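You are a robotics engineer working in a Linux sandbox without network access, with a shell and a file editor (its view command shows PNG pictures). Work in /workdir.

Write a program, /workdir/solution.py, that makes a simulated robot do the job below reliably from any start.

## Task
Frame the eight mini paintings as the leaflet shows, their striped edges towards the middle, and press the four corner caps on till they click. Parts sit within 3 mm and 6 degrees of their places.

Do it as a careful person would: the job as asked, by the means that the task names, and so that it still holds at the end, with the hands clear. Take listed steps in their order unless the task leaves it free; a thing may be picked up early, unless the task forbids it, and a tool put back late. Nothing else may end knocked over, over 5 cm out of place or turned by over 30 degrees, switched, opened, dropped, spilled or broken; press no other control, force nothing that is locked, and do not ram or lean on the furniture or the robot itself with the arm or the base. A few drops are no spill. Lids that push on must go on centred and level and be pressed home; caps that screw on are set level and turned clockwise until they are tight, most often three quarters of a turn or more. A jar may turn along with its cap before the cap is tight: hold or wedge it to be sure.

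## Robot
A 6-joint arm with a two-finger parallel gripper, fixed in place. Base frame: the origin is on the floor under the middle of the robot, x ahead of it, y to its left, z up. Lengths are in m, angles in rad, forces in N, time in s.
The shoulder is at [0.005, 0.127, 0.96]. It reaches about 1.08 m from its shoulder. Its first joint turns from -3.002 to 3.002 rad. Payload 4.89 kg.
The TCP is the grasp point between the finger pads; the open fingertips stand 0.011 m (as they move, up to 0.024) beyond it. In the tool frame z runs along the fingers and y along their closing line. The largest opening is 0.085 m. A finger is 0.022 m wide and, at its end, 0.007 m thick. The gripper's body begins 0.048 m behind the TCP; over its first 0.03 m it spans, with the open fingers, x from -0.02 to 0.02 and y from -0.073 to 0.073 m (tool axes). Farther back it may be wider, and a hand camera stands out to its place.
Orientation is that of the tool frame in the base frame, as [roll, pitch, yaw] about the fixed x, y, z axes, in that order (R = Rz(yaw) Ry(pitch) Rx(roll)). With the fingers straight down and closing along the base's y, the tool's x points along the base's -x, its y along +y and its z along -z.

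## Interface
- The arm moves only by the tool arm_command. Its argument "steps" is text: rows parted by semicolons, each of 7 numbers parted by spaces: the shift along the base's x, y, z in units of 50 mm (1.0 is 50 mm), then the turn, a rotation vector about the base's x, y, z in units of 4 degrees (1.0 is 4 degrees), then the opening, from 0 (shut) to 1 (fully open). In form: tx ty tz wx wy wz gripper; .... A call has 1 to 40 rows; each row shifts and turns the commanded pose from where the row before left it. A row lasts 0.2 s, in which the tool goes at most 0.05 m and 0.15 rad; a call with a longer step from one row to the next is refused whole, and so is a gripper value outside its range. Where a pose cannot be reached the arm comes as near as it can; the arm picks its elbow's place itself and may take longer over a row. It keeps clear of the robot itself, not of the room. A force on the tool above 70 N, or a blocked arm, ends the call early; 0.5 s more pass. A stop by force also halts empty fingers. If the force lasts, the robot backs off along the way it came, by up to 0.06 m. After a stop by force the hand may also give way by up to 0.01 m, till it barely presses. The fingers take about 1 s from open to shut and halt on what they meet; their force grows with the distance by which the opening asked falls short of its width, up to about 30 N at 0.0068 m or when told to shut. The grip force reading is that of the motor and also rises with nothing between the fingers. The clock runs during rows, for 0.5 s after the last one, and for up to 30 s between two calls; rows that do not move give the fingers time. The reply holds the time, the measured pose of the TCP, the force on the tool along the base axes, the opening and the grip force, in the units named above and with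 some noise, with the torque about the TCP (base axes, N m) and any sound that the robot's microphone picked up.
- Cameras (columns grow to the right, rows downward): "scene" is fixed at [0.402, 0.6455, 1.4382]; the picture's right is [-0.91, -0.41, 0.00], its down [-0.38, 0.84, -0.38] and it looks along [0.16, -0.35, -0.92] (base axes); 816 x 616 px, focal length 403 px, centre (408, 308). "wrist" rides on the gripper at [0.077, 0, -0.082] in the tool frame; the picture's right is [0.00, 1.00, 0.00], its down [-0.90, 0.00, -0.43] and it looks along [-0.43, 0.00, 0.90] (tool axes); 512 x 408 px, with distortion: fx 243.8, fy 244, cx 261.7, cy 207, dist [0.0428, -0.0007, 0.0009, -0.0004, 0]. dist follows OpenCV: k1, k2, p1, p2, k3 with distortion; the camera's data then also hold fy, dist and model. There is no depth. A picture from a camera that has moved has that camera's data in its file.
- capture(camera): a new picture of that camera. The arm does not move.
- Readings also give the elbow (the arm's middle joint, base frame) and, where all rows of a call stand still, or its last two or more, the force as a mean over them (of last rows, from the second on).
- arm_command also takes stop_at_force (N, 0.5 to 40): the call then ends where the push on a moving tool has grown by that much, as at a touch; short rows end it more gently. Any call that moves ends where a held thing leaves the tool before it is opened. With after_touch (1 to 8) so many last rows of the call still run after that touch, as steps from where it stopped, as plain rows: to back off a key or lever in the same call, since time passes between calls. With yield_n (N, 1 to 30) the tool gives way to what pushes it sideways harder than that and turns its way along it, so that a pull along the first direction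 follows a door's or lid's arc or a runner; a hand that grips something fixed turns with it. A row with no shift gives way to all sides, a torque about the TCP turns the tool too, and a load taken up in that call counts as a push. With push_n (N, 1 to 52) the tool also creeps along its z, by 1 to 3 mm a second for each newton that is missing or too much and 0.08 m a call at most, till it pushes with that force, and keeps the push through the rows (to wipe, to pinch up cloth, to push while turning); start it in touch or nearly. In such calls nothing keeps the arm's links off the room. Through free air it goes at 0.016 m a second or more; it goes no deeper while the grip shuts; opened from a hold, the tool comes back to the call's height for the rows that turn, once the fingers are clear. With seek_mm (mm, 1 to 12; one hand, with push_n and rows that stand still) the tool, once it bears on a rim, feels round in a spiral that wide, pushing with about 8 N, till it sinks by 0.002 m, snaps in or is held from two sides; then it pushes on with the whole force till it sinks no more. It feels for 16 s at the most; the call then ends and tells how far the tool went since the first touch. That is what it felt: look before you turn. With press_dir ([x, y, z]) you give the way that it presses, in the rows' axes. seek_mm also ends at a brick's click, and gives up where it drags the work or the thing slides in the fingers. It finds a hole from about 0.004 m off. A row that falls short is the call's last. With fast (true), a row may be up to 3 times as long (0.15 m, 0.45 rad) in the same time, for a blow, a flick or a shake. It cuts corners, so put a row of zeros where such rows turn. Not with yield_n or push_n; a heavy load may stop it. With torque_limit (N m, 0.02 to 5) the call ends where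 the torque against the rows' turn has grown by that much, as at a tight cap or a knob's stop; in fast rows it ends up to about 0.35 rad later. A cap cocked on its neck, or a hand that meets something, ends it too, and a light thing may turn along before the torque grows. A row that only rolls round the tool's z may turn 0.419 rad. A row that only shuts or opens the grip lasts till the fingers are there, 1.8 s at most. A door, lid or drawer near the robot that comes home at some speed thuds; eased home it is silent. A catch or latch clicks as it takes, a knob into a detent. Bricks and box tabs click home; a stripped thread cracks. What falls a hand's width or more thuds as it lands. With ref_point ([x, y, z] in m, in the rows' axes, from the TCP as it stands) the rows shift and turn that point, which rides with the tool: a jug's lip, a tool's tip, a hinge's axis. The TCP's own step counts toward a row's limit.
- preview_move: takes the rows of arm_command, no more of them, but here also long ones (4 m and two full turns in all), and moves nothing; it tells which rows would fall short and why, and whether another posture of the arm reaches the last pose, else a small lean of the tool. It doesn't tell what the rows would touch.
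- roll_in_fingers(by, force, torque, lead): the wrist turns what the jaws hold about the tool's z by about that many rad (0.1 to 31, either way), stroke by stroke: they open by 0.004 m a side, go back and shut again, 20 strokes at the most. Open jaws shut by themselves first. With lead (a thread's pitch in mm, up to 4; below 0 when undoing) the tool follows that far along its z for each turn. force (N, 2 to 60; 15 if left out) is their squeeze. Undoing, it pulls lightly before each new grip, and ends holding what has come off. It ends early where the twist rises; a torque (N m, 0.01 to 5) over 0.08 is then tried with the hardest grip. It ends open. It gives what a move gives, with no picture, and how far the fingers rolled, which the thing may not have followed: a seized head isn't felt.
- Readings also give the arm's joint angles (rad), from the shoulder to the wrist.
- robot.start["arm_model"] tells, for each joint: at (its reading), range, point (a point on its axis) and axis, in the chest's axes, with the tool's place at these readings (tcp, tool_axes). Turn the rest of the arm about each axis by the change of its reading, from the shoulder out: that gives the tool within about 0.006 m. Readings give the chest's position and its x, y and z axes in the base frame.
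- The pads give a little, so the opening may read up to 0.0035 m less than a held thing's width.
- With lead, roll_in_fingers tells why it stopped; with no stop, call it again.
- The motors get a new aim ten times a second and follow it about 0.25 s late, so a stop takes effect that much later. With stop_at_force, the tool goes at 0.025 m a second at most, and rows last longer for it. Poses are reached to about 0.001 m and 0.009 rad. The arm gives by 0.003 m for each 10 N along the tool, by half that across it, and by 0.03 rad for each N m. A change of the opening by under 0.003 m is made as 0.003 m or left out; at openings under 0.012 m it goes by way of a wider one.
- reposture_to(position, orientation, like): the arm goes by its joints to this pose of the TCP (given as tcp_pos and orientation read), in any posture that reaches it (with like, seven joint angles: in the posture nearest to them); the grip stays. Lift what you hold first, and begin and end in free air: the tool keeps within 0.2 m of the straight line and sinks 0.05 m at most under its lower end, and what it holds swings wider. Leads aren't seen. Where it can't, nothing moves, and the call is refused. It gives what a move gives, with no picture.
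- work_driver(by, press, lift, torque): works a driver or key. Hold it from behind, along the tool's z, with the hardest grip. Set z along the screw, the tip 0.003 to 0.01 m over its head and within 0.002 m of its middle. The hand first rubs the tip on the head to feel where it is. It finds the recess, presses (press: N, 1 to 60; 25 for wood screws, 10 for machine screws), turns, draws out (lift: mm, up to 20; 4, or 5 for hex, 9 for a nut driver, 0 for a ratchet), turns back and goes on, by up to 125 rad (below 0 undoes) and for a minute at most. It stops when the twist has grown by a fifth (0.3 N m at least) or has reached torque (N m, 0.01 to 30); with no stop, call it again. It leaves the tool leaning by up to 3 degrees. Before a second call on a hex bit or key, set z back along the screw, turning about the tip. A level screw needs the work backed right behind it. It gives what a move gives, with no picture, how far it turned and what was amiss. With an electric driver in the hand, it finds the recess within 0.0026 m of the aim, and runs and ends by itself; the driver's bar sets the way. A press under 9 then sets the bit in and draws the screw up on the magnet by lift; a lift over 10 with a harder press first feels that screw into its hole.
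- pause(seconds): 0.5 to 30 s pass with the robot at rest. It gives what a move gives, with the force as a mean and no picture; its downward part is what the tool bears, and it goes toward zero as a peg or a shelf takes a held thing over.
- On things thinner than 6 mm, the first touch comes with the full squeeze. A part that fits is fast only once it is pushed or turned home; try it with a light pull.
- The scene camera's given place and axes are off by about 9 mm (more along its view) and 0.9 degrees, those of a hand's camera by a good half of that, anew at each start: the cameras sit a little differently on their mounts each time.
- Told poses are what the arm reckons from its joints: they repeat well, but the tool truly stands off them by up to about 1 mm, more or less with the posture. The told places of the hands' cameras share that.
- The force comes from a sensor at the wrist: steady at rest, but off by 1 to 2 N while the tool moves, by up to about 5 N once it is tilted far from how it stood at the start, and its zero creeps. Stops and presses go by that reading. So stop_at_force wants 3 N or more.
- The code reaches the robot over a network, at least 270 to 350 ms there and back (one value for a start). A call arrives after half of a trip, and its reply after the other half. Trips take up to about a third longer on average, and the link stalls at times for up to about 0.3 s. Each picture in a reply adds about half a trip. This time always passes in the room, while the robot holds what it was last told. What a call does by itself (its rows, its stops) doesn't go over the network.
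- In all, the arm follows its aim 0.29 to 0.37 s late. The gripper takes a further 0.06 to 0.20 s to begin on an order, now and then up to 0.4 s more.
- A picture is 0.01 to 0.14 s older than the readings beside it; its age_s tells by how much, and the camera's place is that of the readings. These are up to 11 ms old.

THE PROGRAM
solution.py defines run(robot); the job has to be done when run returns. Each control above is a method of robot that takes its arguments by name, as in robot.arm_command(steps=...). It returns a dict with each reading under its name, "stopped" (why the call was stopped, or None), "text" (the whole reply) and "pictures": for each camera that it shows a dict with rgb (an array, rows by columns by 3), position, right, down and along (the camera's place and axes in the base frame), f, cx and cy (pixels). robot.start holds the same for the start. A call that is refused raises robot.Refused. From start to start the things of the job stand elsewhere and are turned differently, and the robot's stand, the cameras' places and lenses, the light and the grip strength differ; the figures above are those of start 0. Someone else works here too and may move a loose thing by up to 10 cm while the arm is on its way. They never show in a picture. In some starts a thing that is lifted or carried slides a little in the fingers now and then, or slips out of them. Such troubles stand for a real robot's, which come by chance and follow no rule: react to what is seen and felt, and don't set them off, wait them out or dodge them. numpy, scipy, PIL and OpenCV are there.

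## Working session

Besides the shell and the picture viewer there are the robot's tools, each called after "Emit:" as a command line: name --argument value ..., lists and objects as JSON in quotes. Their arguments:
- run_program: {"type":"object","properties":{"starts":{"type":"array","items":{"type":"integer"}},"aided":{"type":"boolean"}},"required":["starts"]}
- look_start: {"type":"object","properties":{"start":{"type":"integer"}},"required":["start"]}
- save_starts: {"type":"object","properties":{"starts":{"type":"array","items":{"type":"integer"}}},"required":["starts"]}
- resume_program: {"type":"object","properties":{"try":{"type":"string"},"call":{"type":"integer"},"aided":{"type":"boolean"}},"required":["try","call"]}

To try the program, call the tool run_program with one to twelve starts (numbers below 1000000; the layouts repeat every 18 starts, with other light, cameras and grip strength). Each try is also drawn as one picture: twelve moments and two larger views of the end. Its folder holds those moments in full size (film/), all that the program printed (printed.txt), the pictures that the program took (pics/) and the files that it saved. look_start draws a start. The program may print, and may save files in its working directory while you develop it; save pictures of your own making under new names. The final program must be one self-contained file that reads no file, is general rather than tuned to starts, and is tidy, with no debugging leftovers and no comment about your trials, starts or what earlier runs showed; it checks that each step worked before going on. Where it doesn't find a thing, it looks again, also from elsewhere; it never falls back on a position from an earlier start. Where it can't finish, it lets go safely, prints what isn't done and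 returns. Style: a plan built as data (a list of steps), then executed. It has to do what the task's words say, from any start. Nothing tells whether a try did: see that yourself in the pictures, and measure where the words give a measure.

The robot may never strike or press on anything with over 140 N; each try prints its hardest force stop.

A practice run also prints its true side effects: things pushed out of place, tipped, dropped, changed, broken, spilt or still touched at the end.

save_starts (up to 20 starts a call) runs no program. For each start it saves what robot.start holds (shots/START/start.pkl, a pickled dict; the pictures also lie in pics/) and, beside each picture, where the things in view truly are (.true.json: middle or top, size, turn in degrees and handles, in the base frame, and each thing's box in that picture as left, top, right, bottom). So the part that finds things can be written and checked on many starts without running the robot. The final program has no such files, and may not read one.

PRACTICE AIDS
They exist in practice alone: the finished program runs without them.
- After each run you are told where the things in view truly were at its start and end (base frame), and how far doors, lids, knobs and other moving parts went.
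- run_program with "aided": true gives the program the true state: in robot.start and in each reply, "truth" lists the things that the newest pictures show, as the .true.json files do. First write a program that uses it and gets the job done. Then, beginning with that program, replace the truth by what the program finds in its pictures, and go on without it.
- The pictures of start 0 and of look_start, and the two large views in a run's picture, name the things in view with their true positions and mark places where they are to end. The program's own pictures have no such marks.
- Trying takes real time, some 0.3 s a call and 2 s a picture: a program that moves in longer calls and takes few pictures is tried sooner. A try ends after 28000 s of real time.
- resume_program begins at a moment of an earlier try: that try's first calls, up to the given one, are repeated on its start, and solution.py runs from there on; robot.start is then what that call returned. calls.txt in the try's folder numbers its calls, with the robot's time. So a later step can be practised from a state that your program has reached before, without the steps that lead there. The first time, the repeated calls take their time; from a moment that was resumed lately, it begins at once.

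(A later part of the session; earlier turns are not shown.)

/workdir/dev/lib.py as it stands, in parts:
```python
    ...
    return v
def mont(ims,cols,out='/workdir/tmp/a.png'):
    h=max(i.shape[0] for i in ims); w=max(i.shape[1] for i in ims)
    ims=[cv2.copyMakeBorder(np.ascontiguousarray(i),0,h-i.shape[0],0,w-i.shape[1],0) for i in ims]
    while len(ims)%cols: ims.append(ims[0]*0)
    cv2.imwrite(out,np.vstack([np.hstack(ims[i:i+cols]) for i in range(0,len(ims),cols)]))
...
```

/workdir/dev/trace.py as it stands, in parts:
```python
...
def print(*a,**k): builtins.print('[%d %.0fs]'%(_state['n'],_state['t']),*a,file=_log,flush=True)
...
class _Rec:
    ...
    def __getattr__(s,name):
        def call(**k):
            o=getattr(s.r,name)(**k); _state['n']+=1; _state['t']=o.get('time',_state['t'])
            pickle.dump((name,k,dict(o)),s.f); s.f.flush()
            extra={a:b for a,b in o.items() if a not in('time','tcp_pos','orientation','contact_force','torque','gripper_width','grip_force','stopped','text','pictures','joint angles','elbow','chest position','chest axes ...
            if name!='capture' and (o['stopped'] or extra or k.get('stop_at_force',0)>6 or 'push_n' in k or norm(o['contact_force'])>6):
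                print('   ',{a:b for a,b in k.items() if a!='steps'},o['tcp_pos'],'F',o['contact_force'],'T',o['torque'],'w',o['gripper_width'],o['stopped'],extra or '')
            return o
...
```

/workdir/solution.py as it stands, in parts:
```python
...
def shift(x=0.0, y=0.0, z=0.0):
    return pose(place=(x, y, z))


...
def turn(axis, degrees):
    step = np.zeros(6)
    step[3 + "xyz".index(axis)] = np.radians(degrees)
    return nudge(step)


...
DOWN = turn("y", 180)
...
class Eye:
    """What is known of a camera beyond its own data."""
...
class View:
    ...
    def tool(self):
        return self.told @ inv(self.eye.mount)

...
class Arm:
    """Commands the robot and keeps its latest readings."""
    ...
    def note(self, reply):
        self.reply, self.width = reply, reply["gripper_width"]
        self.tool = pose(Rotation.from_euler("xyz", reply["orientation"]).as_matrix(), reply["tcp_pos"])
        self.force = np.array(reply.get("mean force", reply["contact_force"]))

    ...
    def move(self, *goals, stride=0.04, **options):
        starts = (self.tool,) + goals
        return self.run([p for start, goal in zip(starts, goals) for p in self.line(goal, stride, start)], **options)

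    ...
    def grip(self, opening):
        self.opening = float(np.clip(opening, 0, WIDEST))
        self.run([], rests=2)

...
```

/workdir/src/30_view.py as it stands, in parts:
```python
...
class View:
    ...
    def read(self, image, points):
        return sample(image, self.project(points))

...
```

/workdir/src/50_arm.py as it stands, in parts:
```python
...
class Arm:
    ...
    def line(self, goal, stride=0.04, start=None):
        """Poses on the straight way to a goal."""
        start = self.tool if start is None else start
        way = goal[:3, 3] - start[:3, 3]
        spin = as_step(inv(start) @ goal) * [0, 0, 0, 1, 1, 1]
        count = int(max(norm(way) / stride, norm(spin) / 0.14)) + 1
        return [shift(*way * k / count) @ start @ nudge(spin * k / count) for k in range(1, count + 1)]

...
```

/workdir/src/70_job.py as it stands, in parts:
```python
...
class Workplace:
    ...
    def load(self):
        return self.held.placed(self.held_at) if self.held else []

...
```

```bash
cd /workdir && sed -i "s/'truth','mean force')}/'truth','mean force') and not a.startswith('joints allow')}/" dev/trace.py && cd runs/008_start4 && sed -E 's/\{?"joints allow[^]]*\]\}?//' log.txt | grep -v '{} .* None *$' | grep -v "'stop_at_force': 6}.*None *$" | grep -v examine | cut -c1-190 | sed -n '28,200p'
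```

```text
[115 239s]   move final True cost 0.4/0.5 lean 0 tcp [ 0.  -0.  20.1] roll -36/11 tooltilt 17/0 goal (0.6233 0.2579 0.7746 yaw 0.6 tilt 0.0) cpu 0.1
[120 250s]   picked; precheck [ 0.3  -0.03 -0.17] mm [ 0.02  0.04 -0.06] deg share 0.94 w 0.0507 43.8
[122 255s]   in hand [ 0.36 -0.05 -1.49] [-0.02  1.71  0.02] share 0.94
[122 255s]   board [-0.07  0.18  0.  ] mm [ 0.    0.   -0.16] deg share 0.79 1
[127 264s]     {'stop_at_force': 12} [0.6239, 0.2581, 0.7949] F [-0.6, -0.1, 6.9] T [-0.01, 0.26, -0.04] w 0.0507 None 
[127 264s]   let go at [ 33.31 -33.02  27.29]
[134 276s]   board [-0.06 -0.28  0.  ] mm [0.   0.   0.12] deg share 0.77 2
[134 276s] sits green painting [ 1.32 -0.4  -0.49] [-0.33  2.33 -0.51] 0.89
[134 276s] ===== yellow painting
[140 286s]   measure yellow painting (0.6219 -0.1510 0.7561 yaw 25.8 tilt 0.0) share 0.89
[140 286s]   move final True cost 0.4/1.5 lean 0 tcp [-0.   0.  20.1] roll 36/95 tooltilt 0/0 goal (0.6238 0.1918 0.7746 yaw 0.6 tilt 0.0) cpu 0.2
[145 298s]   picked; precheck [-0.03  0.12 -0.08] mm [-0.07 -0.01 -0.  ] deg share 0.95 w 0.0507 44.2
[147 302s]   in hand [-0.07 -0.05  0.11] [ 0.01 -0.44 -0.03] share 0.91
[147 302s]   board [0.14 0.39 0.  ] mm [ 0.   0.  -0.1] deg share 0.66 1
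[152 312s]     {'stop_at_force': 12} [0.6236, 0.1919, 0.7941] F [-1.1, -0.5, 6.9] T [-0.04, 0.11, -0.03] w 0.0507 None 
[152 312s]   let go at [ 32.78 -99.22  25.55]
[159 326s]   board [-0.33 -0.37  0.  ] mm [0.  0.  0.1] deg share 0.67 2
[159 326s] sits yellow painting [ 0.47  0.04 -0.93] [-0.77  0.61 -0.53] 0.89
[159 326s] ===== purple painting
[165 335s]   measure purple painting (0.5428 -0.0428 0.7565 yaw -25.1 tilt 0.0) share 0.89
[165 335s]   move final True cost 0.0/1.8 lean 0 tcp [-0.   0.  20.1] roll 4/-155 tooltilt 0/0 goal (0.5556 0.3892 0.7746 yaw -179.4 tilt 0.0) cpu 0.2
[170 346s]   picked; precheck [ 0.12 -0.08 -0.2 ] mm [-0.    0.11  0.03] deg share 0.82 w 0.0507 43.5
[171 349s]     {} [0.5453, 0.0335, 0.8398] F [0.1, -0.4, 0.5] T [0.09, 0.01, 0.02] w 0.0248 stopped in row 12: the held thing left the tool; the commanded pose is now the measured one , 'sto
[171 349s] purple painting: the arm was stopped on its way: stopped in row 12: the held thing left the tool; the commanded pose is now the measured one
[171 349s]   let go at [ -46.83 -256.51   70.79]
[180 363s] survey
[200 398s]   board [0.13 0.16 0.  ] mm [ 0.    0.   -0.09] deg share 0.73 10
[206 407s]   measure purple painting (0.5425 0.0115 0.7562 yaw 1.5 tilt 0.0) share 0.88
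[206 407s]   move final True cost 0.2/1.9 lean 0 tcp [ 0.   0.  20.1] roll -16/-155 tooltilt 0/0 goal (0.5559 0.3894 0.7746 yaw -179.5 tilt 0.0) cpu 0.2
[211 418s]   picked; precheck [ 0.35  0.12 -0.1 ] mm [0.01 0.12 0.01] deg share 0.82 w 0.0507 43.3
[214 428s]   in hand [-0.87 -0.03  0.29] [-0.04 -0.23  0.04] share 0.95
[214 428s]   board [-0.61 -0.04  0.  ] mm [0.   0.   0.76] deg share 0.56 1
[219 438s]     {'stop_at_force': 12} [0.5549, 0.3889, 0.7942] F [3.1, 2.0, 1.9] T [0.21, -0.04, -0.06] w 0.0507 None 
[219 438s]   let go at [-32.47  99.1   25.68]
[226 454s]   board [ 0.97 -0.17  0.  ] mm [ 0.    0.   -0.61] deg share 0.71 2
[226 454s] sits purple painting [ 0.4   0.74 -0.39] [-0.23  0.17  0.64] 0.9
[226 454s] ===== pink painting
[232 463s]   measure pink painting (0.6866 0.6034 0.7558 yaw 96.7 tilt 0.0) share 0.86
[232 463s]   move final True cost 0.3/1.1 lean 0 tcp [ 0.  -0.  20.1] roll 28/-71 tooltilt 0/0 goal (0.5567 0.3231 0.7746 yaw -179.4 tilt 0.0) cpu 0.1
[237 475s]   picked; precheck [ 0.34  0.07 -0.32] mm [-0.01 -0.    0.03] deg share 0.95 w 0.0507 44.2
[239 480s]   in hand [ 0.22 -0.02  0.44] [-0.01  0.29  0.02] share 0.85
[239 480s]   board [-0.54  0.4   0.  ] mm [0.   0.   0.32] deg share 0.76 1
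[244 490s]     {'stop_at_force': 12} [0.556, 0.3232, 0.7927] F [-0.7, -0.6, 3.4] T [0.11, -0.11, 0.01] w 0.0507 None 
[244 490s]   let go at [-33.    32.94  24.61]
[251 500s]   board [ 0.33 -0.3   0.  ] mm [ 0.    0.   -0.36] deg share 0.64 2
[251 500s] sits pink painting [ 0.59  0.45 -0.24] [0.11 0.1  0.29] 0.94
[251 500s] ===== red painting
[257 510s]   measure red painting (0.6911 0.0058 0.7561 yaw -81.5 tilt 0.0) share 0.88
[257 510s]   move final True cost 0.2/1.4 lean 0 tcp [ 0.   0.  20.1] roll -20/103 tooltilt 0/0 goal (0.5572 0.2572 0.7746 yaw -179.4 tilt 0.0) cpu 0.2
[262 521s]   picked; precheck [ 0.17  0.02 -0.27] mm [-0.01  0.    0.01] deg share 0.93 w 0.0507 44.0
[264 526s]   in hand [-0.87  0.09  0.03] [-0.04 -0.26  0.04] share 0.89
[264 526s]   board [ 0.2  -0.08  0.  ] mm [ 0.    0.   -0.09] deg share 0.69 1
[269 535s]     {'stop_at_force': 12} [0.5574, 0.258, 0.7934] F [1.0, -0.6, 4.4] T [0.06, 0.1, 0.0] w 0.0507 None 
[269 535s]   let go at [-32.97 -33.31  25.39]
[276 550s]   board [-0.42  0.04  0.  ] mm [0.   0.   0.06] deg share 0.61 2
[276 550s] sits red painting [-0.5   0.06 -0.65] [0.04 1.32 0.35] 0.92
[276 550s] ===== orange painting
[282 560s]   measure orange painting (0.4608 0.5181 0.7542 yaw -41.1 tilt 11.8) share 0.83
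[282 560s]   move final True cost 0.1/2.1 lean 0 tcp [ 0.   0.  20.1] roll -6/96 tooltilt 12/0 goal (0.5576 0.1912 0.7746 yaw -179.4 tilt 0.0) cpu 0.2
[287 571s]   picked; precheck [ 0.07  0.11 -0.15] mm [-0.01  0.03 -0.03] deg share 0.86 w 0.0507 43.4
[289 579s]   in hand [-0.86  0.11  0.32] [ 0.01 -0.72 -0.02] share 0.94
[289 579s]   board [0.3  0.28 0.  ] mm [0.   0.   0.01] deg share 0.76 1
[294 588s]     {'stop_at_force': 12} [0.5576, 0.1932, 0.7944] F [-0.6, -1.0, 2.8] T [0.04, -0.08, -0.02] w 0.0507 None 
[294 588s]   let go at [-33.13 -99.15  25.24]
[301 602s]   board [-0.16 -0.17  0.  ] mm [0.   0.   0.02] deg share 0.89 2
[301 602s] sits orange painting [ 0.41 -0.33 -0.04] [0.08 0.43 0.33] 0.96
[301 602s] survey
[321 636s]   board [0.15 0.11 0.  ] mm [ 0.    0.   -0.16] deg share 0.73 10
[321 636s] ===== long rail
[327 647s]   measure long rail (0.7710 0.2095 0.7585 yaw -89.4 tilt 0.0) share 0.95
[327 647s]   move final True cost 1.0/1.9 lean 0 tcp [-63.     0.    22.02] roll -90/-82 tooltilt 0/0 goal (0.6739 0.2914 0.7766 yaw -89.6 tilt 0.0) cpu 0.1
[332 661s]   picked; precheck [-0.06 -0.21 -0.09] mm [0.02 0.01 0.06] deg share 0.87 w 0.0200 44.7
[334 664s]   in hand [-0.05 -0.05  0.33] [-0.01  0.38  0.11] share 0.72
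[334 664s]   board [ 0.52 -0.38  0.  ] mm [0.   0.   0.13] deg share 0.96 1
[339 674s]     {'stop_at_force': 12} [0.6751, 0.2291, 0.798] F [-1.0, -0.5, 4.4] T [0.02, 0.07, -0.02] w 0.02 None 
[339 674s]   let go at [84.04  0.91 27.79]
[346 689s]   board [-0.4  0.1  0. ] mm [ 0.  0. -0.] deg share 0.49 2
[348 691s]   board [-0.64  0.39  0.  ] mm [0.   0.   0.03] deg share 0.56 1
[348 691s]   board [-0.64  0.4   0.  ] mm [0.   0.   0.03] deg share 0.56 1
[348 691s]   board [-0.58 66.66  0.  ] mm [ 0.    0.   -0.06] deg share 0.21 1
[348 691s]   board [ -0.64 -65.34   0.  ] mm [ 0.  0. -0.] deg share 0.18 1
[348 691s] sits long rail [ 0.19 -0.95 -0.21] [-0.2   0.09  0.01] 0.84
[348 691s] ===== long rail
[354 700s]   measure long rail (0.7191 0.2088 0.7586 yaw -89.4 tilt 0.0) share 0.93
[354 700s]   move final True cost 11.7/14.6 lean 10 tcp [-84.17   0.    21.66] roll -95/-87 tooltilt 10/10 goal (0.5058 0.2899 0.7766 yaw -89.4 tilt 0.0) cpu 0.1
[359 715s]   picked; precheck [-0.21 -0.28 -0.34] mm [ 0.   -0.11  0.05] deg share 0.83 w 0.0200 45.2
[361 718s]   in hand [0.52 0.31 2.52] [ 0.01  1.6  -0.02] share 0.87
[361 718s]   board [-1.42 -0.31  0.  ] mm [ 0.    0.   -0.02] deg share 0.59 1
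[366 729s]     {'stop_at_force': 12} [0.5059, 0.2053, 0.7984] F [0.8, -1.3, 4.8] T [0.46, -0.13, -0.05] w 0.02 None 
[366 729s]   let go at [-83.67   0.11  28.96]
[373 741s]   board [1.38 0.23 0.  ] mm [0.   0.   0.03] deg share 0.62 2
[373 741s] sits long rail [-0.04  0.12 -0.18] [-0.68  0.06 -0.03] 0.79
[373 741s] ===== short rail
[379 751s]   measure short rail (0.7665 0.5973 0.7583 yaw 83.0 tilt 0.0) share 0.95
[379 751s]   move final True cost 3.1/3.4 lean 10 tcp [-4.17  0.   21.66] roll -53/30 tooltilt 10/10 goal (0.5882 0.4407 0.7766 yaw 0.6 tilt 0.0) cpu 0.1
[384 765s]   picked; precheck [ 0.22 -0.01 -0.21] mm [-0.    0.08 -0.02] deg share 0.95 w 0.0200 45.0
[386 769s]   in hand [-0.36 -0.2  -0.8 ] [-0.01  0.08  0.03] share 0.83
[386 769s]   board [0.26 0.   0.  ] mm [0.   0.   0.19] deg share 0.95 1
[391 779s]     {'stop_at_force': 12} [0.5823, 0.4409, 0.799] F [-1.1, -2.3, 6.4] T [0.22, -0.19, -0.02] w 0.02 None 
[391 779s]   let go at [  0.18 150.08  28.37]
[398 794s]   board [-0.22 -0.17  0.  ] mm [ 0.    0.   -0.18] deg share 0.75 2
[398 794s] sits short rail [-0.31 -0.1  -0.33] [-0.67  0.05  0.21] 0.7
[398 794s] ===== short rail
[404 805s]   measure short rail (0.7983 -0.1103 0.7585 yaw -82.5 tilt 0.0) share 0.92
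[404 805s]   move final True cost 0.7/0.7 lean 0 tcp [ 0.    0.   22.02] roll 64/0 tooltilt 0/0 goal (0.5914 0.1405 0.7766 yaw 0.6 tilt 0.0) cpu 0.1
[409 819s]   picked; precheck [-0.3  -0.15  0.13] mm [ 0.01 -0.04  0.01] deg share 0.96 w 0.0200 44.4
[410 820s]     {} [0.7963, -0.1071, 0.844] F [-0.7, -0.5, 1.1] T [0.12, -0.11, 0.0] w 0.0 stopped in row 4: the held thing left the tool; the commanded pose is now the measured one , 'stoppe
[410 820s] short rail: the arm was stopped on its way: stopped in row 4: the held thing left the tool; the commanded pose is now the measured one
[410 820s]   let go at [ 202.37 -400.14   73.06]
[419 838s] survey
[439 880s]   board [-0.21  0.19  0.  ] mm [ 0.    0.   -0.07] deg share 0.64 10
[445 890s]   measure short rail (0.7980 -0.1101 0.7585 yaw -81.7 tilt 0.0) share 0.92
[445 890s]   move final True cost 0.7/0.7 lean 0 tcp [-0.    0.   22.02] roll 63/0 tooltilt 0/0 goal (0.5910 0.1407 0.7766 yaw 0.5 tilt 0.0) cpu 0.1
[450 903s]   picked; precheck [-0.07 -0.09  0.2 ] mm [ 0.   -0.07  0.04] deg share 0.96 w 0.0200 44.8
[452 908s]   in hand [ 0.63 -0.46 -0.06] [-0.03  0.25 -0.08] share 0.84
[452 908s]   board [-0.44  0.    0.  ] mm [0. 0. 0.] deg share 0.99 1
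[457 918s]     {'stop_at_force': 12} [0.5915, 0.1411, 0.7991] F [-1.9, -1.1, 5.9] T [0.21, -0.32, 0.0] w 0.02 None 
[457 918s]   let go at [   0.15 -150.19   28.14]
[464 933s]   board [ 0.5  -0.27  0.  ] mm [0.  0.  0.1] deg share 0.68 2
[464 933s] sits short rail [-0.22 -0.21 -0.11] [-0.56  0.31 -0.22] 0.73
[464 933s] survey
[484 966s]   board [-0.03  0.18  0.  ] mm [ 0.    0.   -0.07] deg share 0.65 10
[484 966s] ===== corner cap
[490 975s]   measure corner cap (0.5224 -0.1850 0.7556 yaw 0.0 tilt 0.0) share 0.84
[490 975s]   move final True cost 0.1/0.1 lean 0 tcp [ 0.  -0.  20.7] roll -7/-5 tooltilt 0/0 goal (0.6722 0.4414 0.7941 yaw 120.6 tilt 0.0) cpu 1.0
[495 987s]   picked; precheck [-0.02  0.25 -0.2 ] mm [-0.02 -0.01  0.  ] deg share 0.89 w 0.0166 45.0
[497 993s]   in hand [-1.62 -0.26  1.78] [ 0.   -0.13 -0.  ] share 0.90
[497 993s]   board [ 0.95 -0.11  0.  ] mm [0.   0.   0.19] deg share 0.91 1
[502 1002s]     {'stop_at_force': 12} [0.6728, 0.4423, 0.8189] F [0.6, 1.8, 9.4] T [0.15, -0.15, 0.0] w 0.0166 None 
[504 1004s]   in hand [0.04 0.   0.48] [-0.  -0.1  0. ] share 0.90
[504 1004s]   board [-0.56 -0.23  0.  ] mm [0.   0.   0.17] deg share 0.89 1
[509 1013s]     {'stop_at_force': 12} [0.672, 0.442, 0.8152] F [3.1, 0.8, 2.3] T [0.17, -0.24, 0.01] w 0.0166 None 
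[509 1013s]   let go at [ 85.24 150.53  44.33]
[516 1023s]   board [ 0.06 -0.19  0.  ] mm [0.   0.   0.01] deg share 0.80 2
[516 1023s] sits corner cap [-0.   -0.39  0.5 ] [-2.15 -1.38 -1.94] 0.9
[516 1023s] ===== corner cap
[522 1032s]   measure corner cap (0.7926 0.4726 0.7551 yaw 0.0 tilt 0.0) share 0.88
[522 1032s]   move final True cost 0.1/0.1 lean 0 tcp [ 0.   0.  20.7] roll -6/-0 tooltilt 0/0 goal (0.6765 0.1414 0.7941 yaw 0.9 tilt 0.0) cpu 0.7
[527 1043s]   picked; precheck [ 0.13  0.01 -0.08] mm [ 0.01 -0.02 -0.  ] deg share 0.93 w 0.0166 45.2
[529 1047s]   in hand [-1.93  0.08  1.44] [-0.  -0.1 -0. ] share 0.97
[529 1047s]   board [-0.81  0.27  0.  ] mm [ 0.    0.   -0.08] deg share 0.88 1
[534 1056s]     {'stop_at_force': 12} [0.6749, 0.1421, 0.8153] F [2.8, -0.6, 2.6] T [0.14, -0.12, 0.02] w 0.0166 None 
[534 1056s]   let go at [  84.79 -149.38   44.59]
[541 1066s]   board [ 0.05 -0.16  0.  ] mm [ 0.    0.   -0.19] deg share 0.60 2
[541 1066s] sits corner cap [0.03 0.22 0.67] [-3.94 -0.57 -0.59] 0.86
[541 1066s] ===== corner cap
[547 1076s]   measure corner cap (0.7519 0.4493 0.7552 yaw 0.0 tilt 0.0) share 0.87
[547 1076s]   move final True cost 0.1/0.1 lean 0 tcp [ 0.   0.  20.7] roll -6/2 tooltilt 0/0 goal (0.5036 0.4392 0.7941 yaw 30.6 tilt 0.0) cpu 0.8
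[552 1088s]   picked; precheck [ 0.1  -0.12 -0.13] mm [ 0.01 -0.02 -0.  ] deg share 0.92 w 0.0166 44.2
[554 1092s]   in hand [-1.18 -0.25  1.33] [ 0.   -0.14  0.  ] share 0.94
[554 1092s]   board [0.33 0.33 0.  ] mm [0.   0.   0.05] deg share 0.89 1
[559 1102s]     {'stop_at_force': 12} [0.5038, 0.4398, 0.8151] F [2.8, 1.4, 2.6] T [0.3, -0.19, 0.01] w 0.0166 None 
[559 1102s]   let go at [-83.36 150.41  44.7 ]
[566 1112s]   board [ 0.02 -0.4   0.  ] mm [0.   0.   0.02] deg share 0.92 2
[566 1112s] sits corner cap [-0.09 -0.29  0.58] [-2.53 -1.17 -0.08] 0.87
[566 1112s] ===== corner cap
[572 1122s]   measure corner cap (0.4759 -0.0824 0.7556 yaw 0.0 tilt 0.0) share 0.85
[572 1122s]   move final True cost 0.0/0.0 lean 0 tcp [ 0.   0.  20.7] roll 0/-0 tooltilt 0/0 goal (0.5076 0.1391 0.7941 yaw 90.7 tilt 0.0) cpu 1.0
[577 1134s]   picked; precheck [ 0.17  0.14 -0.09] mm [-0.01 -0.01 -0.  ] deg share 0.89 w 0.0166 44.6
[579 1137s]   in hand [-1.17 -0.3   1.58] [ 0.   -0.06  0.  ] share 0.85
[579 1137s]   board [-0.33  0.25  0.  ] mm [ 0.    0.   -0.05] deg share 0.74 1
[584 1146s]     {'stop_at_force': 12} [0.5073, 0.1398, 0.8153] F [2.6, -1.4, 3.7] T [0.21, -0.1, 0.03] w 0.0166 None 
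[584 1146s]   let go at [ -83.22 -149.78   44.9 ]
[591 1156s]   board [-0.46  0.06  0.  ] mm [0. 0. 0.] deg share 0.82 2
[591 1156s] sits corner cap [ 0.1  -0.27  1.21] [-3.76 -0.52 -3.07] 0.87
[591 1156s] cpu 72.998086101
```

```bash
cd /workdir && cat > dev/rec.py <<'E'
import pickle
def records(folder):
    f=open(folder+'/rec.pkl','rb'); out=[]
    while True:
        try: out.append(pickle.load(f))
        except EOFError: return out
E
python3 - <<'E'
exec(open('dev/rec.py').read())
R=records('runs/008_start4')
import collections
keys=collections.Counter(k for n,a,o in R for k in o)
print(keys)
for i,(n,a,o) in enumerate(R):
    t=o.get('text','')
    if any(w in t.lower() for w in ('sound','click','thud','heard')): print(i,t,'\n')
print(R[171][2]['text'])
print(R[509][2]['text'])
E
cat runs/008_start4/printed.txt | head; du -sh runs/008_start4; df -h . | tail -1
```

```text
Counter({'stopped': 592, 'text': 592, 'pictures': 592, 'time': 394, 'tcp_pos': 394, 'orientation': 394, 'contact_force': 394, 'torque': 394, 'gripper_width': 394, 'grip_force': 394, 'joint angles': 394, 'elbow': 394, 'chest position': 394, 'chest axes': 394, "joints allow a turn about the tool's z of": 393, 'taken': 198, 'mean force': 37, 'arm_model': 1, 'stopped in row 12': 1, 'stopped in row 4': 1})
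time: 348.6
tcp_pos: [0.5453, 0.0335, 0.8398]
orientation: [3.14, 0.0, -2.932]
contact_force: [0.1, -0.4, 0.5]
torque: [0.09, 0.01, 0.02]
gripper_width: 0.0248
grip_force: 1.5
joint angles: [-0.211, 0.248, 0.0, 2.155, 2.402, 1.569, -0.421]
elbow: [0.1639, -0.0149, 1.3721]
joints allow a turn about the tool's z of: [3.491, -2.618]
chest position: [-0.0001, 0.0001, 0.9601]
chest axes: [[1.0, -0.0001, 0.0001], [0.0001, 1.0, 0.0], [-0.0001, 0.0, 1.0]]
stopped in row 12: the held thing left the tool; the commanded pose is now the measured one
time: 1012.9
tcp_pos: [0.672, 0.442, 0.8152]
orientation: [-3.138, -0.002, -2.597]
contact_force: [3.1, 0.8, 2.3]
torque: [0.17, -0.24, 0.01]
gripper_width: 0.0166
grip_force: 44.7
joint angles: [0.449, 0.801, 0.0, 1.3, 2.1, 1.574, -0.096]
elbow: [0.332, 0.1391, 1.2561]
joints allow a turn about the tool's z of: [3.142, -2.967]
chest position: [-0.0, 0.0001, 0.9601]
chest axes: [[1.0, 0.0, -0.0001], [0.0, 1.0, 0.0], [0.0001, 0.0, 1.0]]
181M	runs/008_start4
/dev/vda        252G  3.3G   78G   4% /
```

```bash
cd /workdir && cat > dev/e4.py <<'E'

def run(robot):
    arm=Arm.__new__(Arm); arm.robot=robot; arm.eye=Eye(); arm.note(robot.pause(seconds=0.5)); arm.opening=0.0
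    def show(tag):
        r=arm.reply; print(tag,r['time'],r['tcp_pos'],r['contact_force'],r.get('mean force'),r['gripper_width'],[l for l in r['text'].split('\n')[12:]])
    arm.move(shift(z=0.03)@arm.tool); arm.grip(0)
    def at(x,y,z): return shift(x,y,z+0.024)@DOWN
    x,y=0.507,0.140
    arm.move(at(x,y,0.86),at(x,y,0.81),rests=2); show('hover')
    arm.move(at(x,y,0.795),stride=0.001,stop_at_force=4); show('touch')
    z0=arm.tool[2,3]
    for k in range(9):
        arm.note(robot.arm_command(steps='0 0 -0.03 0 0 0 0;0 0 0 0 0 0 0;0 0 0 0 0 0 0;0 0 0 0 0 0 0')); show('step')
    arm.move(at(x,y,0.81),stride=0.004,rests=2)
    arm.move(at(x,y,0.795),stride=0.001,stop_at_force=4); show('touch')
    arm.move(at(x,y,0.83))
    x,y=0.675,0.142
    arm.move(at(x,y,0.83),at(x,y,0.81),rests=2); show('hover')
    arm.move(at(x,y,0.795),stride=0.001,stop_at_force=4); show('touch')
    for n in (15,30,48):
        arm.run([],rests=4,push_n=n); show('push%d'%n)
    arm.move(at(x,y,0.81),stride=0.004,rests=2)
    arm.move(at(x,y,0.795),stride=0.001,stop_at_force=4); show('touch')
    arm.move(at(x,y,0.83))
    x,y=0.503,0.44
    arm.move(at(x,y,0.83),at(x,y,0.81),rests=2); show('hover')
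    arm.move(at(x,y,0.78),stride=0.001,stop_at_force=40); show('press')
    arm.move(at(x,y,0.83))
E
cat src/10*.py src/20*.py src/30*.py src/50*.py dev/e4.py > solution.py
```

```text
(no output)
```

Emit:
resume_program --try "008_start4" --call 590

```text
start 4: the program ran to its end; ended at 1213 s after 28 calls; force stops 0; side effects: none; picture: runs/009_start4/film.png
truly, at the start (base frame, m): backing board middle [0.582, 0.208, 0.772], turned -89.0 degrees; mini painting middle [0.709, -0.17, 0.757], turned 79.0 degrees; mini painting middle [0.575, 0.507, 0.757], turned -30.0 degrees; mini painting middle [0.605, 0.623, 0.756], turned -10.0 degrees; mini painting middle [0.622, -0.15, 0.757], turned -64.0 degrees; mini painting middle [0.543, -0.042, 0.757], turned 65.0 degrees; mini painting middle [0.686, 0.604, 0.757], turned -173.0 degrees; mini painting middle [0.691, 0.006, 0.757], turned 9.0 degrees; mini painting middle [0.461, 0.519, 0.755], turned 50.0 degrees; long frame rail middle [0.719, 0.21, 0.759], turned -89.0 degrees; short frame rail middle [0.766, 0.598, 0.759], turned -97.0 degrees; long frame rail middle [0.771, 0.21, 0.759], turned -89.0 degrees; short frame rail middle [0.799, -0.11, 0.759], turned 98.0 degrees; corner cap middle [0.793, 0.473, 0.756], turned 12.0 degrees; corner cap middle [0.752, 0.45, 0.756], turned 48.0 degrees; corner cap middle [0.476, -0.082, 0.756], turned 76.0 degrees
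truly, at the end (base frame, m): backing board middle [0.59, 0.291, 0.772], turned -89.0 degrees; mini painting middle [0.622, 0.391, 0.775], turned -89.0 degrees; mini painting middle [0.623, 0.324, 0.775], turned -89.0 degrees; mini painting middle [0.624, 0.258, 0.775], turned -89.0 degrees; mini painting middle [0.625, 0.193, 0.775], turned -89.0 degrees; mini painting middle [0.555, 0.389, 0.775], turned -89.0 degrees; mini painting middle [0.556, 0.323, 0.775], turned -89.0 degrees; mini painting middle [0.558, 0.258, 0.775], turned -89.0 degrees; long frame rail middle [0.506, 0.29, 0.777], turned -89.0 degrees; short frame rail middle [0.588, 0.441, 0.777], turned -179.0 degrees; long frame rail middle [0.675, 0.292, 0.777], turned -89.0 degrees; short frame rail middle [0.592, 0.141, 0.777], turned -179.0 degrees; corner cap middle [0.504, 0.44, 0.795], turned 48.0 degrees; corner cap middle [0.672, 0.442, 0.796], turned -179.0 degrees; framing board middle [0.638, 0.209, 0.744], turned -89.0 degrees
 0.8265] [-2.0, -1.0, 18.9] [-2.07, -1.03, 18.83] 0.0 ['chest axes: [[1.0, 0.0, 0.0003], [0.0, 1.0, 0.0001], [-0.0003, -0.0001, 1.0]]']
step 1176.2 [0.5077, 0.1396, 0.8257] [-4.9, -0.6, 22.2] [-4.66, -0.85, 21.97] 0.0 ['chest axes: [[1.0, 0.0, 0.0005], [0.0, 1.0, 0.0001], [-0.0005, -0.0001, 1.0]]', 'heard: snap']
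step 1177.9 [0.5078, 0.1396, 0.8257] [-5.6, -0.9, 25.1] [-5.64, -0.94, 25.08] 0.0 ['chest axes: [[1.0, 0.0, 0.0005], [0.0, 1.0, 0.0001], [-0.0005, -0.0001, 1.0]]']
step 1179.6 [0.508, 0.1396, 0.8256] [-6.7, -1.0, 30.2] [-6.91, -0.95, 30.22] 0.0 ['chest axes: [[1.0, 0.0, 0.0007], [0.0, 1.0, 0.0001], [-0.0007, -0.0001, 1.0]]']
step 1181.4 [0.508, 0.1396, 0.8256] [-4.8, -0.7, 31.9] [-5.0, -0.68, 32.2] 0.0 ['chest axes: [[1.0, 0.0, 0.0006], [0.0, 1.0, 0.0001], [-0.0006, -0.0001, 1.0]]']
touch 1184.9 [0.5079, 0.1397, 0.8258] [-0.6, -0.8, 2.2] None 0.0 ["stopped in row 3: the force on the tool changed by as much as was asked; the commanded pose now lies on the row's line, as far along as the tool got"]
hover 1188.5 [0.6753, 0.1422, 0.8344] [-0.6, -1.3, 1.3] [-0.16, -1.15, 1.1] 0.0 ['chest axes: [[1.0, 0.0, 0.0], [0.0, 1.0, 0.0], [0.0, 0.0, 1.0]]']
touch 1191.6 [0.6755, 0.1424, 0.8268] [-0.3, -0.7, 1.5] None 0.0 ["stopped in row 11: the force on the tool changed by as much as was asked; the commanded pose now lies on the row's line, as far along as the tool got"]
push15 1193.6 [0.6757, 0.1423, 0.8265] [-0.9, -0.9, 16.4] [-0.91, -0.69, 12.64] 0.0 ['chest axes: [[1.0, 0.0, 0.0004], [0.0, 1.0, 0.0001], [-0.0004, -0.0001, 1.0]]']
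push30 1195.5 [0.6757, 0.1424, 0.8255] [-4.7, -0.9, 30.1] [-3.86, -0.83, 27.14] 0.0 ['chest axes: [[1.0, 0.0, 0.0007], [0.0, 1.0, 0.0001], [-0.0007, -0.0001, 1.0]]', 'heard: snap']
push48 1197.5 [0.6759, 0.1424, 0.8254] [-9.0, -0.9, 47.7] [-8.47, -1.0, 44.95] 0.0 ['chest axes: [[1.0, 0.0, 0.0012], [0.0, 1.0, 0.0002], [-0.0012, -0.0002, 1.0]]']
touch 1201.1 [0.676, 0.1423, 0.8257] [-1.7, -1.6, 3.8] None 0.0 ["stopped in row 4: the force on the tool changed by as much as was asked; the commanded pose now lies on the row's line, as far along as the tool got"]
hover 1205.5 [0.5034, 0.4401, 0.8343] [-0.4, -1.3, 0.9] [-0.28, -0.92, 0.58] 0.0 ['chest axes: [[1.0, 0.0, 0.0], [0.0, 1.0, 0.0], [0.0, 0.0, 1.0]]']
press 1212.0 [0.5042, 0.4402, 0.8256] [-0.6, -1.4, 5.5] None 0.0 ['heard: snap', "stopped in row 28: the force on the tool changed by as much as was asked; the commanded pose now lies on the row's line, as far along as the tool got"]
```

```bash
cd /workdir && python3 - <<'E'
exec(open('dev/rec.py').read())
import numpy as np
from scipy.spatial.transform import Rotation as Ro
np.set_printoptions(precision=2,suppress=True,linewidth=200)
R=records('runs/008_start4')
p=np.array(R[0][2]['tcp_pos']); r=Ro.from_euler('xyz',R[0][2]['orientation'])
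E=[]
for i,(n,a,o) in enumerate(R):
    if n!='arm_command': continue
    rows=np.array([[float(x) for x in s.split()] for s in a['steps'].split(';')])
    for w in rows: p=p+w[:3]*.05; r=Ro.from_rotvec(np.radians(w[3:6]*4))*r
    m=np.array(o['tcp_pos']); mr=Ro.from_euler('xyz',o['orientation'])
    if o['stopped']: p,r=m,mr; print(i,'stop'); continue
    e=np.r_[(m-p)*1000,np.degrees((mr*r.inv()).as_rotvec())]; E.append(e)
    if 60<i<135: print(i,len(rows),rows[:,:3].sum(0)*50,e)
E=np.array(E); print(E.mean(0),E.std(0))
E
```

```text
62 6 [ -53.1  -126.16    1.05] [-2.17 -1.99  2.71  0.11  0.15 -0.25]
64 5 [-36.56 100.17  -9.48] [-1.81 -2.26  2.49 -0.12  0.09 -0.36]
66 3 [ 11.19 -25.64 -23.36] [-1.79 -2.52  2.34  0.21  0.14 -0.27]
67 2 [-0.01  0.26 -0.17] [-1.78 -2.57  2.61 -0.07  0.07 -0.18]
69 12 [ -0.01   0.05 -45.27] [-1.77 -2.23  1.48  0.16  0.15 -0.09]
70 3 [0. 0. 0.] [-1.77 -2.33  1.78  0.16  0.15 -0.09]
71 30 [-87.06 559.92  62.61] [-1.01 -3.05  2.07  0.25 -0.06 -0.05]
73 4 [  0.18   0.51 -29.76] [-1.09 -3.26  2.23  0.14 -0.37  0.03]
74 3 [ 0.08  0.21 -0.16] [-1.17 -3.48  2.39 -0.09 -0.22  0.12]
75 3 [ 0.08  0.21 -0.16] [-0.64 -2.59  2.55 -0.31 -0.07  0.21]
76 3 [-0.52 -0.89 -0.16] [-0.02 -3.3   1.71 -0.07  0.08 -0.22]
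77 7 [ -0.62   0.71 -15.66] [-0.4  -2.92  3.77  0.17 -0.34 -0.25]
78 5 [0.   0.   0.01] [-0.3  -3.02  2.46  0.11  0.12 -0.25]
79 4 [ 0.36 -0.05 15.  ] [-0.76 -3.06  2.26  0.11  0.06 -0.25]
80 4 [ 0.23 -0.03 23.05] [-0.99 -2.83  2.01  0.11  0.12 -0.25]
81 31 [17.35 98.55 38.82] [-1.04 -4.27  2.39  0.08  0.33 -0.06]
83 4 [-38.15 -82.88  -8.48] [-1.28 -4.    3.16 -0.02  0.12 -0.33]
85 8 [-21.1  210.36  -8.68] [-1.58 -2.96  2.95  0.06  0.22 -0.02]
87 6 [  82.34 -110.57    1.15] [-0.63 -3.49  3.3  -0.09 -0.17 -0.34]
89 5 [-106.03   20.4    -9.38] [-1.39 -2.69  2.88 -0.23 -0.15 -0.03]
91 4 [ 18.73 -19.91 -23.05] [-0.42 -3.07  2.62  0.17 -0.04 -0.13]
92 2 [-0.97  0.39  0.03] [-0.86 -3.06  2.99  0.01  0.02 -0.24]
94 12 [  0.43  -0.01 -45.37] [-1.29 -3.15  2.66 -0.15  0.09 -0.35]
95 3 [0. 0. 0.] [-1.29 -3.15  2.76 -0.15  0.09 -0.35]
96 13 [  47.48 -182.2    62.41] [-1.66 -2.95  2.25 -0.38  0.17 -0.12]
98 5 [ -0.34  -0.12 -30.04] [-0.93 -2.73  2.18 -0.19 -0.   -0.31]
99 3 [-0.74 -0.22  0.06] [-1.09 -2.61  2.02 -0.02 -0.06  0.04]
100 3 [ 0.16 -0.12  0.16] [-1.05 -2.39  1.96  0.15  0.28 -0.14]
101 3 [-0.04 -0.22  0.06] [-1.31 -2.16  2.6  -0.19  0.11 -0.33]
102 8 [  0.26  -0.22 -17.14] [-1.38 -2.04  6.13 -0.14  0.22  0.01]
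103 5 [0. 0. 0.] [-1.28 -2.14  6.13 -0.26  0.22  0.01]
104 4 [-0.45  0.   14.99] [-1.03 -2.25  3.13 -0.26  0.22  0.01]
105 4 [-0.3   0.   23.52] [-0.73 -2.35  2.81 -0.26  0.22  0.01]
106 8 [27.06 97.2  38.92] [-1.69 -1.75  3.   -0.17 -0.17 -0.21]
108 4 [-44.16 -81.44  -8.28] [-1.33 -2.61  2.67  0.05  0.09 -0.04]
110 13 [-14.24 385.61  -0.7 ] [-1.69 -2.53  1.87 -0.38  0.32  0.02]
112 6 [ 97.63 -94.89  -5.15] [-2.02 -3.04  2.52  0.08  0.05  0.02]
114 5 [-106.     11.87   -9.68] [-2.12 -2.71  2.6  -0.05 -0.26  0.01]
116 7 [ 24.62  -1.17 -18.42] [-1.63 -2.44  2.62 -0.07  0.08 -0.3 ]
117 2 [-0.48 -0.27 -9.21] [-1.85 -2.77  2.73 -0.19 -0.05 -0.27]
119 12 [  0.29 -12.49 -43.25] [-2.04 -2.09  2.78 -0.32 -0.19 -0.23]
120 3 [0. 0. 0.] [-2.04 -2.09  2.88 -0.13 -0.11 -0.15]
121 18 [  19.06 -370.55   64.58] [-1.2  -2.94  2.3  -0.05  0.    0.1 ]
123 5 [ -1.2    1.   -30.39] [-1.4  -2.73  2.38  0.    0.12  0.11]
124 3 [ 0.2  -0.2  -0.09] [-1.5  -2.53  2.57  0.05  0.23  0.12]
125 3 [ 0.1  -0.2  -0.19] [-1.49 -2.33  2.46  0.11  0.34  0.13]
126 3 [-0.   -0.2   0.11] [-1.39 -3.22  2.14  0.11 -0.07 -0.32]
127 7 [ -0.1    0.9  -16.19] [-0.98 -3.22  5.43  0.03  0.21 -0.32]
128 5 [0. 0. 0.] [-0.98 -3.22  5.43  0.03  0.21 -0.32]
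129 4 [-0.38  0.02 15.  ] [-0.91 -3.34  2.43  0.03  0.21 -0.32]
130 4 [-0.25  0.01 23.6 ] [-0.96 -3.35  1.83  0.03  0.21 -0.32]
131 8 [34.57 94.23 39.22] [-1.63 -3.68  2.01 -0.24 -0.19 -0.32]
133 4 [-51.75 -75.98  -8.28] [-1.38 -3.3   1.99 -0.37 -0.13  0.13]
171 stop
410 stop
[-1.18 -0.2   1.93 -0.03  0.04 -0.07] [1.5  2.12 1.11 0.18 0.18 0.15]
```

```bash
cd /workdir && python3 - <<'E'
exec(open('dev/rec.py').read())
import numpy as np
from scipy.spatial.transform import Rotation as Ro
np.set_printoptions(precision=2,suppress=True,linewidth=200)
R=records('runs/008_start4')
p=np.array(R[0][2]['tcp_pos']); r=Ro.from_euler('xyz',R[0][2]['orientation'])
for i,(n,a,o) in enumerate(R):
    if n!='arm_command': continue
    rows=np.array([[float(x) for x in s.split()] for s in a['steps'].split(';')])
    r0=r;p0=p
    for w in rows: p=p+w[:3]*.05; r=Ro.from_rotvec(np.radians(w[3:6]*4))*r
    m=np.array(o['tcp_pos']); mr=Ro.from_euler('xyz',o['orientation'])
    if 65<i<81 or 95<i<106 or 120<i<130 or 146<i<155: print(i,len(rows),'cmd',(p-p0)*1000,np.degrees((r*r0.inv()).as_rotvec()),'err',(m-p)*1000,np.degrees((mr*r.inv()).as_rotvec()))
    p,r=m,mr
E
```

```text
66 3 cmd [ 11.19 -25.65 -23.36] [0.23 0.07 3.75] err [ 0.01 -0.25 -0.14] [0.34 0.05 0.09]
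67 2 cmd [-0.01  0.26 -0.17] [-0.34 -0.05 -0.09] err [ 0.01 -0.05  0.27] [-0.28 -0.06  0.09]
69 12 cmd [ -0.01   0.05 -45.27] [ 0.28  0.06 -0.09] err [ 0.01  0.35 -1.13] [0.22 0.07 0.09]
70 3 cmd [0. 0. 0.] [0. 0. 0.] err [ 0.  -0.1  0.3] [ 0.  0. -0.]
71 30 cmd [-87.06 559.92  62.61] [  -0.14    0.32 -168.43] err [ 0.76 -0.72  0.29] [0.38 0.12 0.04]
73 4 cmd [  0.18   0.51 -29.76] [-0.37  1.22 -0.08] err [-0.08 -0.21  0.16] [-0.11 -0.31  0.09]
74 3 cmd [ 0.08  0.21 -0.16] [ 0.11  0.31 -0.09] err [-0.08 -0.21  0.16] [-0.23  0.15  0.09]
75 3 cmd [ 0.08  0.21 -0.16] [ 0.23 -0.15 -0.09] err [0.52 0.89 0.16] [-0.23  0.15  0.09]
76 3 cmd [-0.52 -0.89 -0.16] [ 0.23 -0.15 -0.09] err [ 0.62 -0.71 -0.84] [ 0.24  0.15 -0.43]
77 7 cmd [ -0.62   0.71 -15.66] [-0.24 -0.15  0.43] err [-0.38  0.39  2.06] [ 0.25 -0.42 -0.03]
78 5 cmd [0.   0.   0.01] [0. 0. 0.] err [ 0.1  -0.1  -1.31] [-0.06  0.46  0.  ]
79 4 cmd [ 0.36 -0.05 15.  ] [-0.  0.  0.] err [-0.46 -0.05 -0.2 ] [ 0.   -0.06 -0.  ]
80 4 cmd [ 0.23 -0.03 23.05] [0. 0. 0.] err [-0.23  0.23 -0.25] [-0.    0.06  0.  ]
96 13 cmd [  47.48 -182.2    62.41] [  0.11  -0.14 -59.47] err [-0.38  0.2  -0.51] [-0.38 -0.    0.23]
98 5 cmd [ -0.34  -0.12 -30.04] [ 0.43 -1.83 -0.27] err [ 0.74  0.22 -0.06] [ 0.18 -0.17 -0.17]
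99 3 cmd [-0.74 -0.22  0.06] [-0.18  0.17  0.17] err [-0.16  0.12 -0.16] [ 0.18 -0.06  0.34]
100 3 cmd [ 0.16 -0.12  0.16] [-0.18  0.06 -0.34] err [ 0.04  0.22 -0.06] [ 0.17  0.34 -0.17]
101 3 cmd [-0.04 -0.22  0.06] [-0.17 -0.34  0.17] err [-0.26  0.22  0.64] [-0.35 -0.18 -0.19]
102 8 cmd [  0.26  -0.22 -17.14] [0.35 0.18 0.19] err [-0.06  0.12  3.54] [0.06 0.11 0.34]
103 5 cmd [0. 0. 0.] [0. 0. 0.] err [ 0.1 -0.1 -0. ] [-0.13 -0.   -0.  ]
104 4 cmd [-0.45  0.   14.99] [0. 0. 0.] err [ 0.25 -0.1  -2.99] [0. 0. 0.]
105 4 cmd [-0.3   0.   23.52] [0. 0. 0.] err [ 0.3  -0.1  -0.32] [0. 0. 0.]
121 18 cmd [  19.06 -370.55   64.58] [ 13.88 -11.29 -79.02] err [ 0.84 -0.85 -0.58] [ 0.04 -0.11  0.28]
123 5 cmd [ -1.2    1.   -30.39] [-0.03 -1.6  -0.41] err [-0.2   0.2   0.09] [0.05 0.11 0.01]
124 3 cmd [ 0.2  -0.2  -0.09] [-0.05 -0.11 -0.01] err [-0.1   0.2   0.19] [0.05 0.11 0.01]
125 3 cmd [ 0.1  -0.2  -0.19] [-0.05 -0.11 -0.01] err [ 0.    0.2  -0.11] [0.05 0.11 0.01]
126 3 cmd [-0.   -0.2   0.11] [-0.05 -0.11 -0.01] err [ 0.1  -0.9  -0.31] [-0.   -0.41 -0.46]
127 7 cmd [ -0.1    0.9  -16.19] [0.   0.41 0.46] err [0.4  0.   3.29] [-0.07  0.28  0.01]
128 5 cmd [0. 0. 0.] [0. 0. 0.] err [ 0.  0. -0.] [0. 0. 0.]
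129 4 cmd [-0.38  0.02 15.  ] [0. 0. 0.] err [ 0.08 -0.12 -3.  ] [0. 0. 0.]
148 4 cmd [  1.39  -0.35 -28.85] [ 0.72  0.38 -0.25] err [ 0.91 -0.95  0.45] [ 0.25  0.33 -0.15]
149 3 cmd [-0.91  0.95 -0.45] [-0.25 -0.33  0.15] err [-0.59  0.75 -0.55] [-0.21 -0.2   0.37]
150 3 cmd [ 0.59 -0.75  0.55] [ 0.21  0.2  -0.37] err [0.51 0.35 0.35] [ 0.25 -0.2  -0.15]
151 3 cmd [-0.51 -0.35 -0.35] [-0.25  0.2   0.15] err [-0.19 -0.15  0.15] [-0.21  0.33 -0.15]
152 7 cmd [  0.19   0.15 -16.65] [ 0.21 -0.33  0.15] err [-0.19 -0.25  1.55] [ 0.08  0.1  -0.26]
153 5 cmd [0. 0. 0.] [-0. -0. -0.] err [ 0.1  0.1 -0. ] [0.   0.   0.11]
154 3 cmd [ 0.02 -0.13 15.  ] [0. 0. 0.] err [-0.32  0.13 -1.7 ] [ 0.   -0.13 -0.  ]
```

```bash
cd /workdir && cat > dev/e5.py <<'E'

def run(robot):
    import pickle
    arm=Arm(robot); out=[]
    arm.move(shift(0.62,0.39,0.90)@turn('z',25)@DOWN,rests=2)
    def go(tag,rows):
        r=robot.arm_command(steps=';'.join(' '.join('%.5f'%v for v in [*(np.array(w[:3])/50),*(np.array(w[3:])/4),1]) for w in rows)); out.append((tag,np.sum(rows,0),r['tcp_pos'],r['orientation'],r['joint angles']))
    go('start',[[0]*6])
    for ax in range(6):
        for k in range(16):
            d=np.zeros(6); d[ax]=0.25 if ax<3 else 0.1
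            go('ax%d'%ax,[d+[0,0,4,0,0,0],[0,0,-4,0,0,0],[0]*6])
    for ax in (0,5):
        for k in range(16):
            d=np.zeros(6); d[ax]=-0.25 if ax<3 else -0.1
            go('plain%d'%ax,[d,[0]*6])
    for ax in (0,5):
        for k in range(16):
            d=np.zeros(6); d[ax]=0.25 if ax<3 else 0.1
            b=np.array([4,4,4,1.5,1.5,1.5])
            go('big%d'%ax,[d+b,-b,[0]*6])
    pickle.dump(out,open('out.pkl','wb'))
E
cat src/10*.py src/20*.py src/30*.py src/50*.py dev/e5.py > solution.py
```

```text
(no output)
```

Emit:
run_program --starts '[0]' --aided true

```text
start 0: the program ran to its end; ended at 239 s after 162 calls; force stops 0; side effects: none; picture: runs/010_start0/film.png
truly, at the start (base frame, m): backing board middle [0.531, 0.354, 0.772], turned -91.0 degrees; mini painting middle [0.629, 0.084, 0.757], turned -23.0 degrees; mini painting middle [0.564, 0.688, 0.757], turned 89.0 degrees; mini painting middle [0.479, 0.577, 0.757], turned 134.0 degrees; mini painting middle [0.567, -0.005, 0.757], turned 4.0 degrees; mini painting middle [0.49, 0.066, 0.757], turned 177.0 degrees; mini painting middle [0.756, 0.718, 0.757], turned 146.0 degrees; mini painting middle [0.408, 0.111, 0.756], turned 116.0 degrees; mini painting middle [0.654, 0.773, 0.754], turned 4.0 degrees; long frame rail middle [0.668, 0.351, 0.759], turned -91.0 degrees; short frame rail middle [0.7, 0.626, 0.759], turned 168.0 degrees; long frame rail middle [0.72, 0.35, 0.759], turned -91.0 degrees; short frame rail middle [0.704, 0.055, 0.759], turned -91.0 degrees; corner cap middle [0.647, 0.562, 0.756], turned -51.0 degrees; corner cap middle [0.551, 0.611, 0.756], turned 141.0 degrees; corner cap middle [0.63, -0.051, 0.756],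 turned 137.0 degrees
truly, at the end (base frame, m): backing board middle [0.531, 0.354, 0.772], turned -91.0 degrees; mini painting middle [0.629, 0.084, 0.757], turned -23.0 degrees; mini painting middle [0.564, 0.688, 0.757], turned 89.0 degrees; mini painting middle [0.479, 0.577, 0.757], turned 134.0 degrees; mini painting middle [0.567, -0.005, 0.757], turned 4.0 degrees; mini painting middle [0.49, 0.066, 0.757], turned 177.0 degrees; mini painting middle [0.756, 0.718, 0.757], turned 146.0 degrees; mini painting middle [0.408, 0.111, 0.756], turned 116.0 degrees; mini painting middle [0.654, 0.773, 0.754], turned 4.0 degrees; long frame rail middle [0.668, 0.351, 0.759], turned -91.0 degrees; short frame rail middle [0.7, 0.626, 0.759], turned 168.0 degrees; long frame rail middle [0.72, 0.35, 0.759], turned -91.0 degrees; short frame rail middle [0.704, 0.055, 0.759], turned -91.0 degrees; corner cap middle [0.647, 0.562, 0.756], turned -51.0 degrees; corner cap middle [0.551, 0.611, 0.756], turned 141.0 degrees; framing board middle [0.586, 0.353, 0.744], turned -91.0 degrees
```

```bash
cd /workdir && python3 - <<'E'
import numpy as np,pickle,glob
from scipy.spatial.transform import Rotation as Ro
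np.set_printoptions(precision=2,suppress=True,linewidth=200)
O=pickle.load(open(sorted(glob.glob('runs/*/out.pkl'))[-1],'rb'))
import matplotlib; matplotlib.use('Agg'); import matplotlib.pyplot as P
c=np.cumsum([o[1] for o in O],0); r0=Ro.from_euler('xyz',O[0][3])
m=np.array([np.r_[(np.array(o[2])-O[0][2])*1000,np.degrees((Ro.from_euler('xyz',o[3])*r0.inv()).as_rotvec())] for o in O])
f,a=P.subplots(6,1,figsize=(12,10))
for k in range(6): a[k].plot(c[:,k]); a[k].plot(m[:,k],'.'); a[k].grid()
P.tight_layout(); P.savefig('tmp/a.png',dpi=80)
E
```

```text
Traceback (most recent call last):
  File "<stdin>", line 5, in <module>
ModuleNotFoundError: No module named 'matplotlib'
```

```bash
cd /workdir && cat > tmp/pl.py <<'E'
import numpy as np,pickle,glob,cv2
from scipy.spatial.transform import Rotation as Ro
np.set_printoptions(precision=2,suppress=True,linewidth=200)
O=pickle.load(open(sorted(glob.glob('runs/*/out.pkl'))[-1],'rb'))
c=np.cumsum([o[1] for o in O],0); r0=Ro.from_euler('xyz',O[0][3])
m=np.array([np.r_[(np.array(o[2])-O[0][2])*1000,np.degrees((Ro.from_euler('xyz',o[3])*r0.inv()).as_rotvec())] for o in O])
im=np.full((900,1200,3),255,np.uint8)
for k in range(6):
    s=22 if k<3 else 55
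    for g in range(-1,5): cv2.line(im,(0,150*k+115-int(g*s*(1 if k<3 else .4))),(1200,150*k+115-int(g*s*(1 if k<3 else .4))),(220,220,220))
    for i in range(len(c)):
        x=int(i*1190/len(c))+4
        cv2.circle(im,(x,int(150*k+115-s*c[i,k])),1,(255,0,0),-1); cv2.circle(im,(x,int(150*k+115-s*m[i,k])),2,(0,0,255),-1)
cv2.imwrite('tmp/a.png',im)
E
python3 tmp/pl.py
```

```text
(no output)
```

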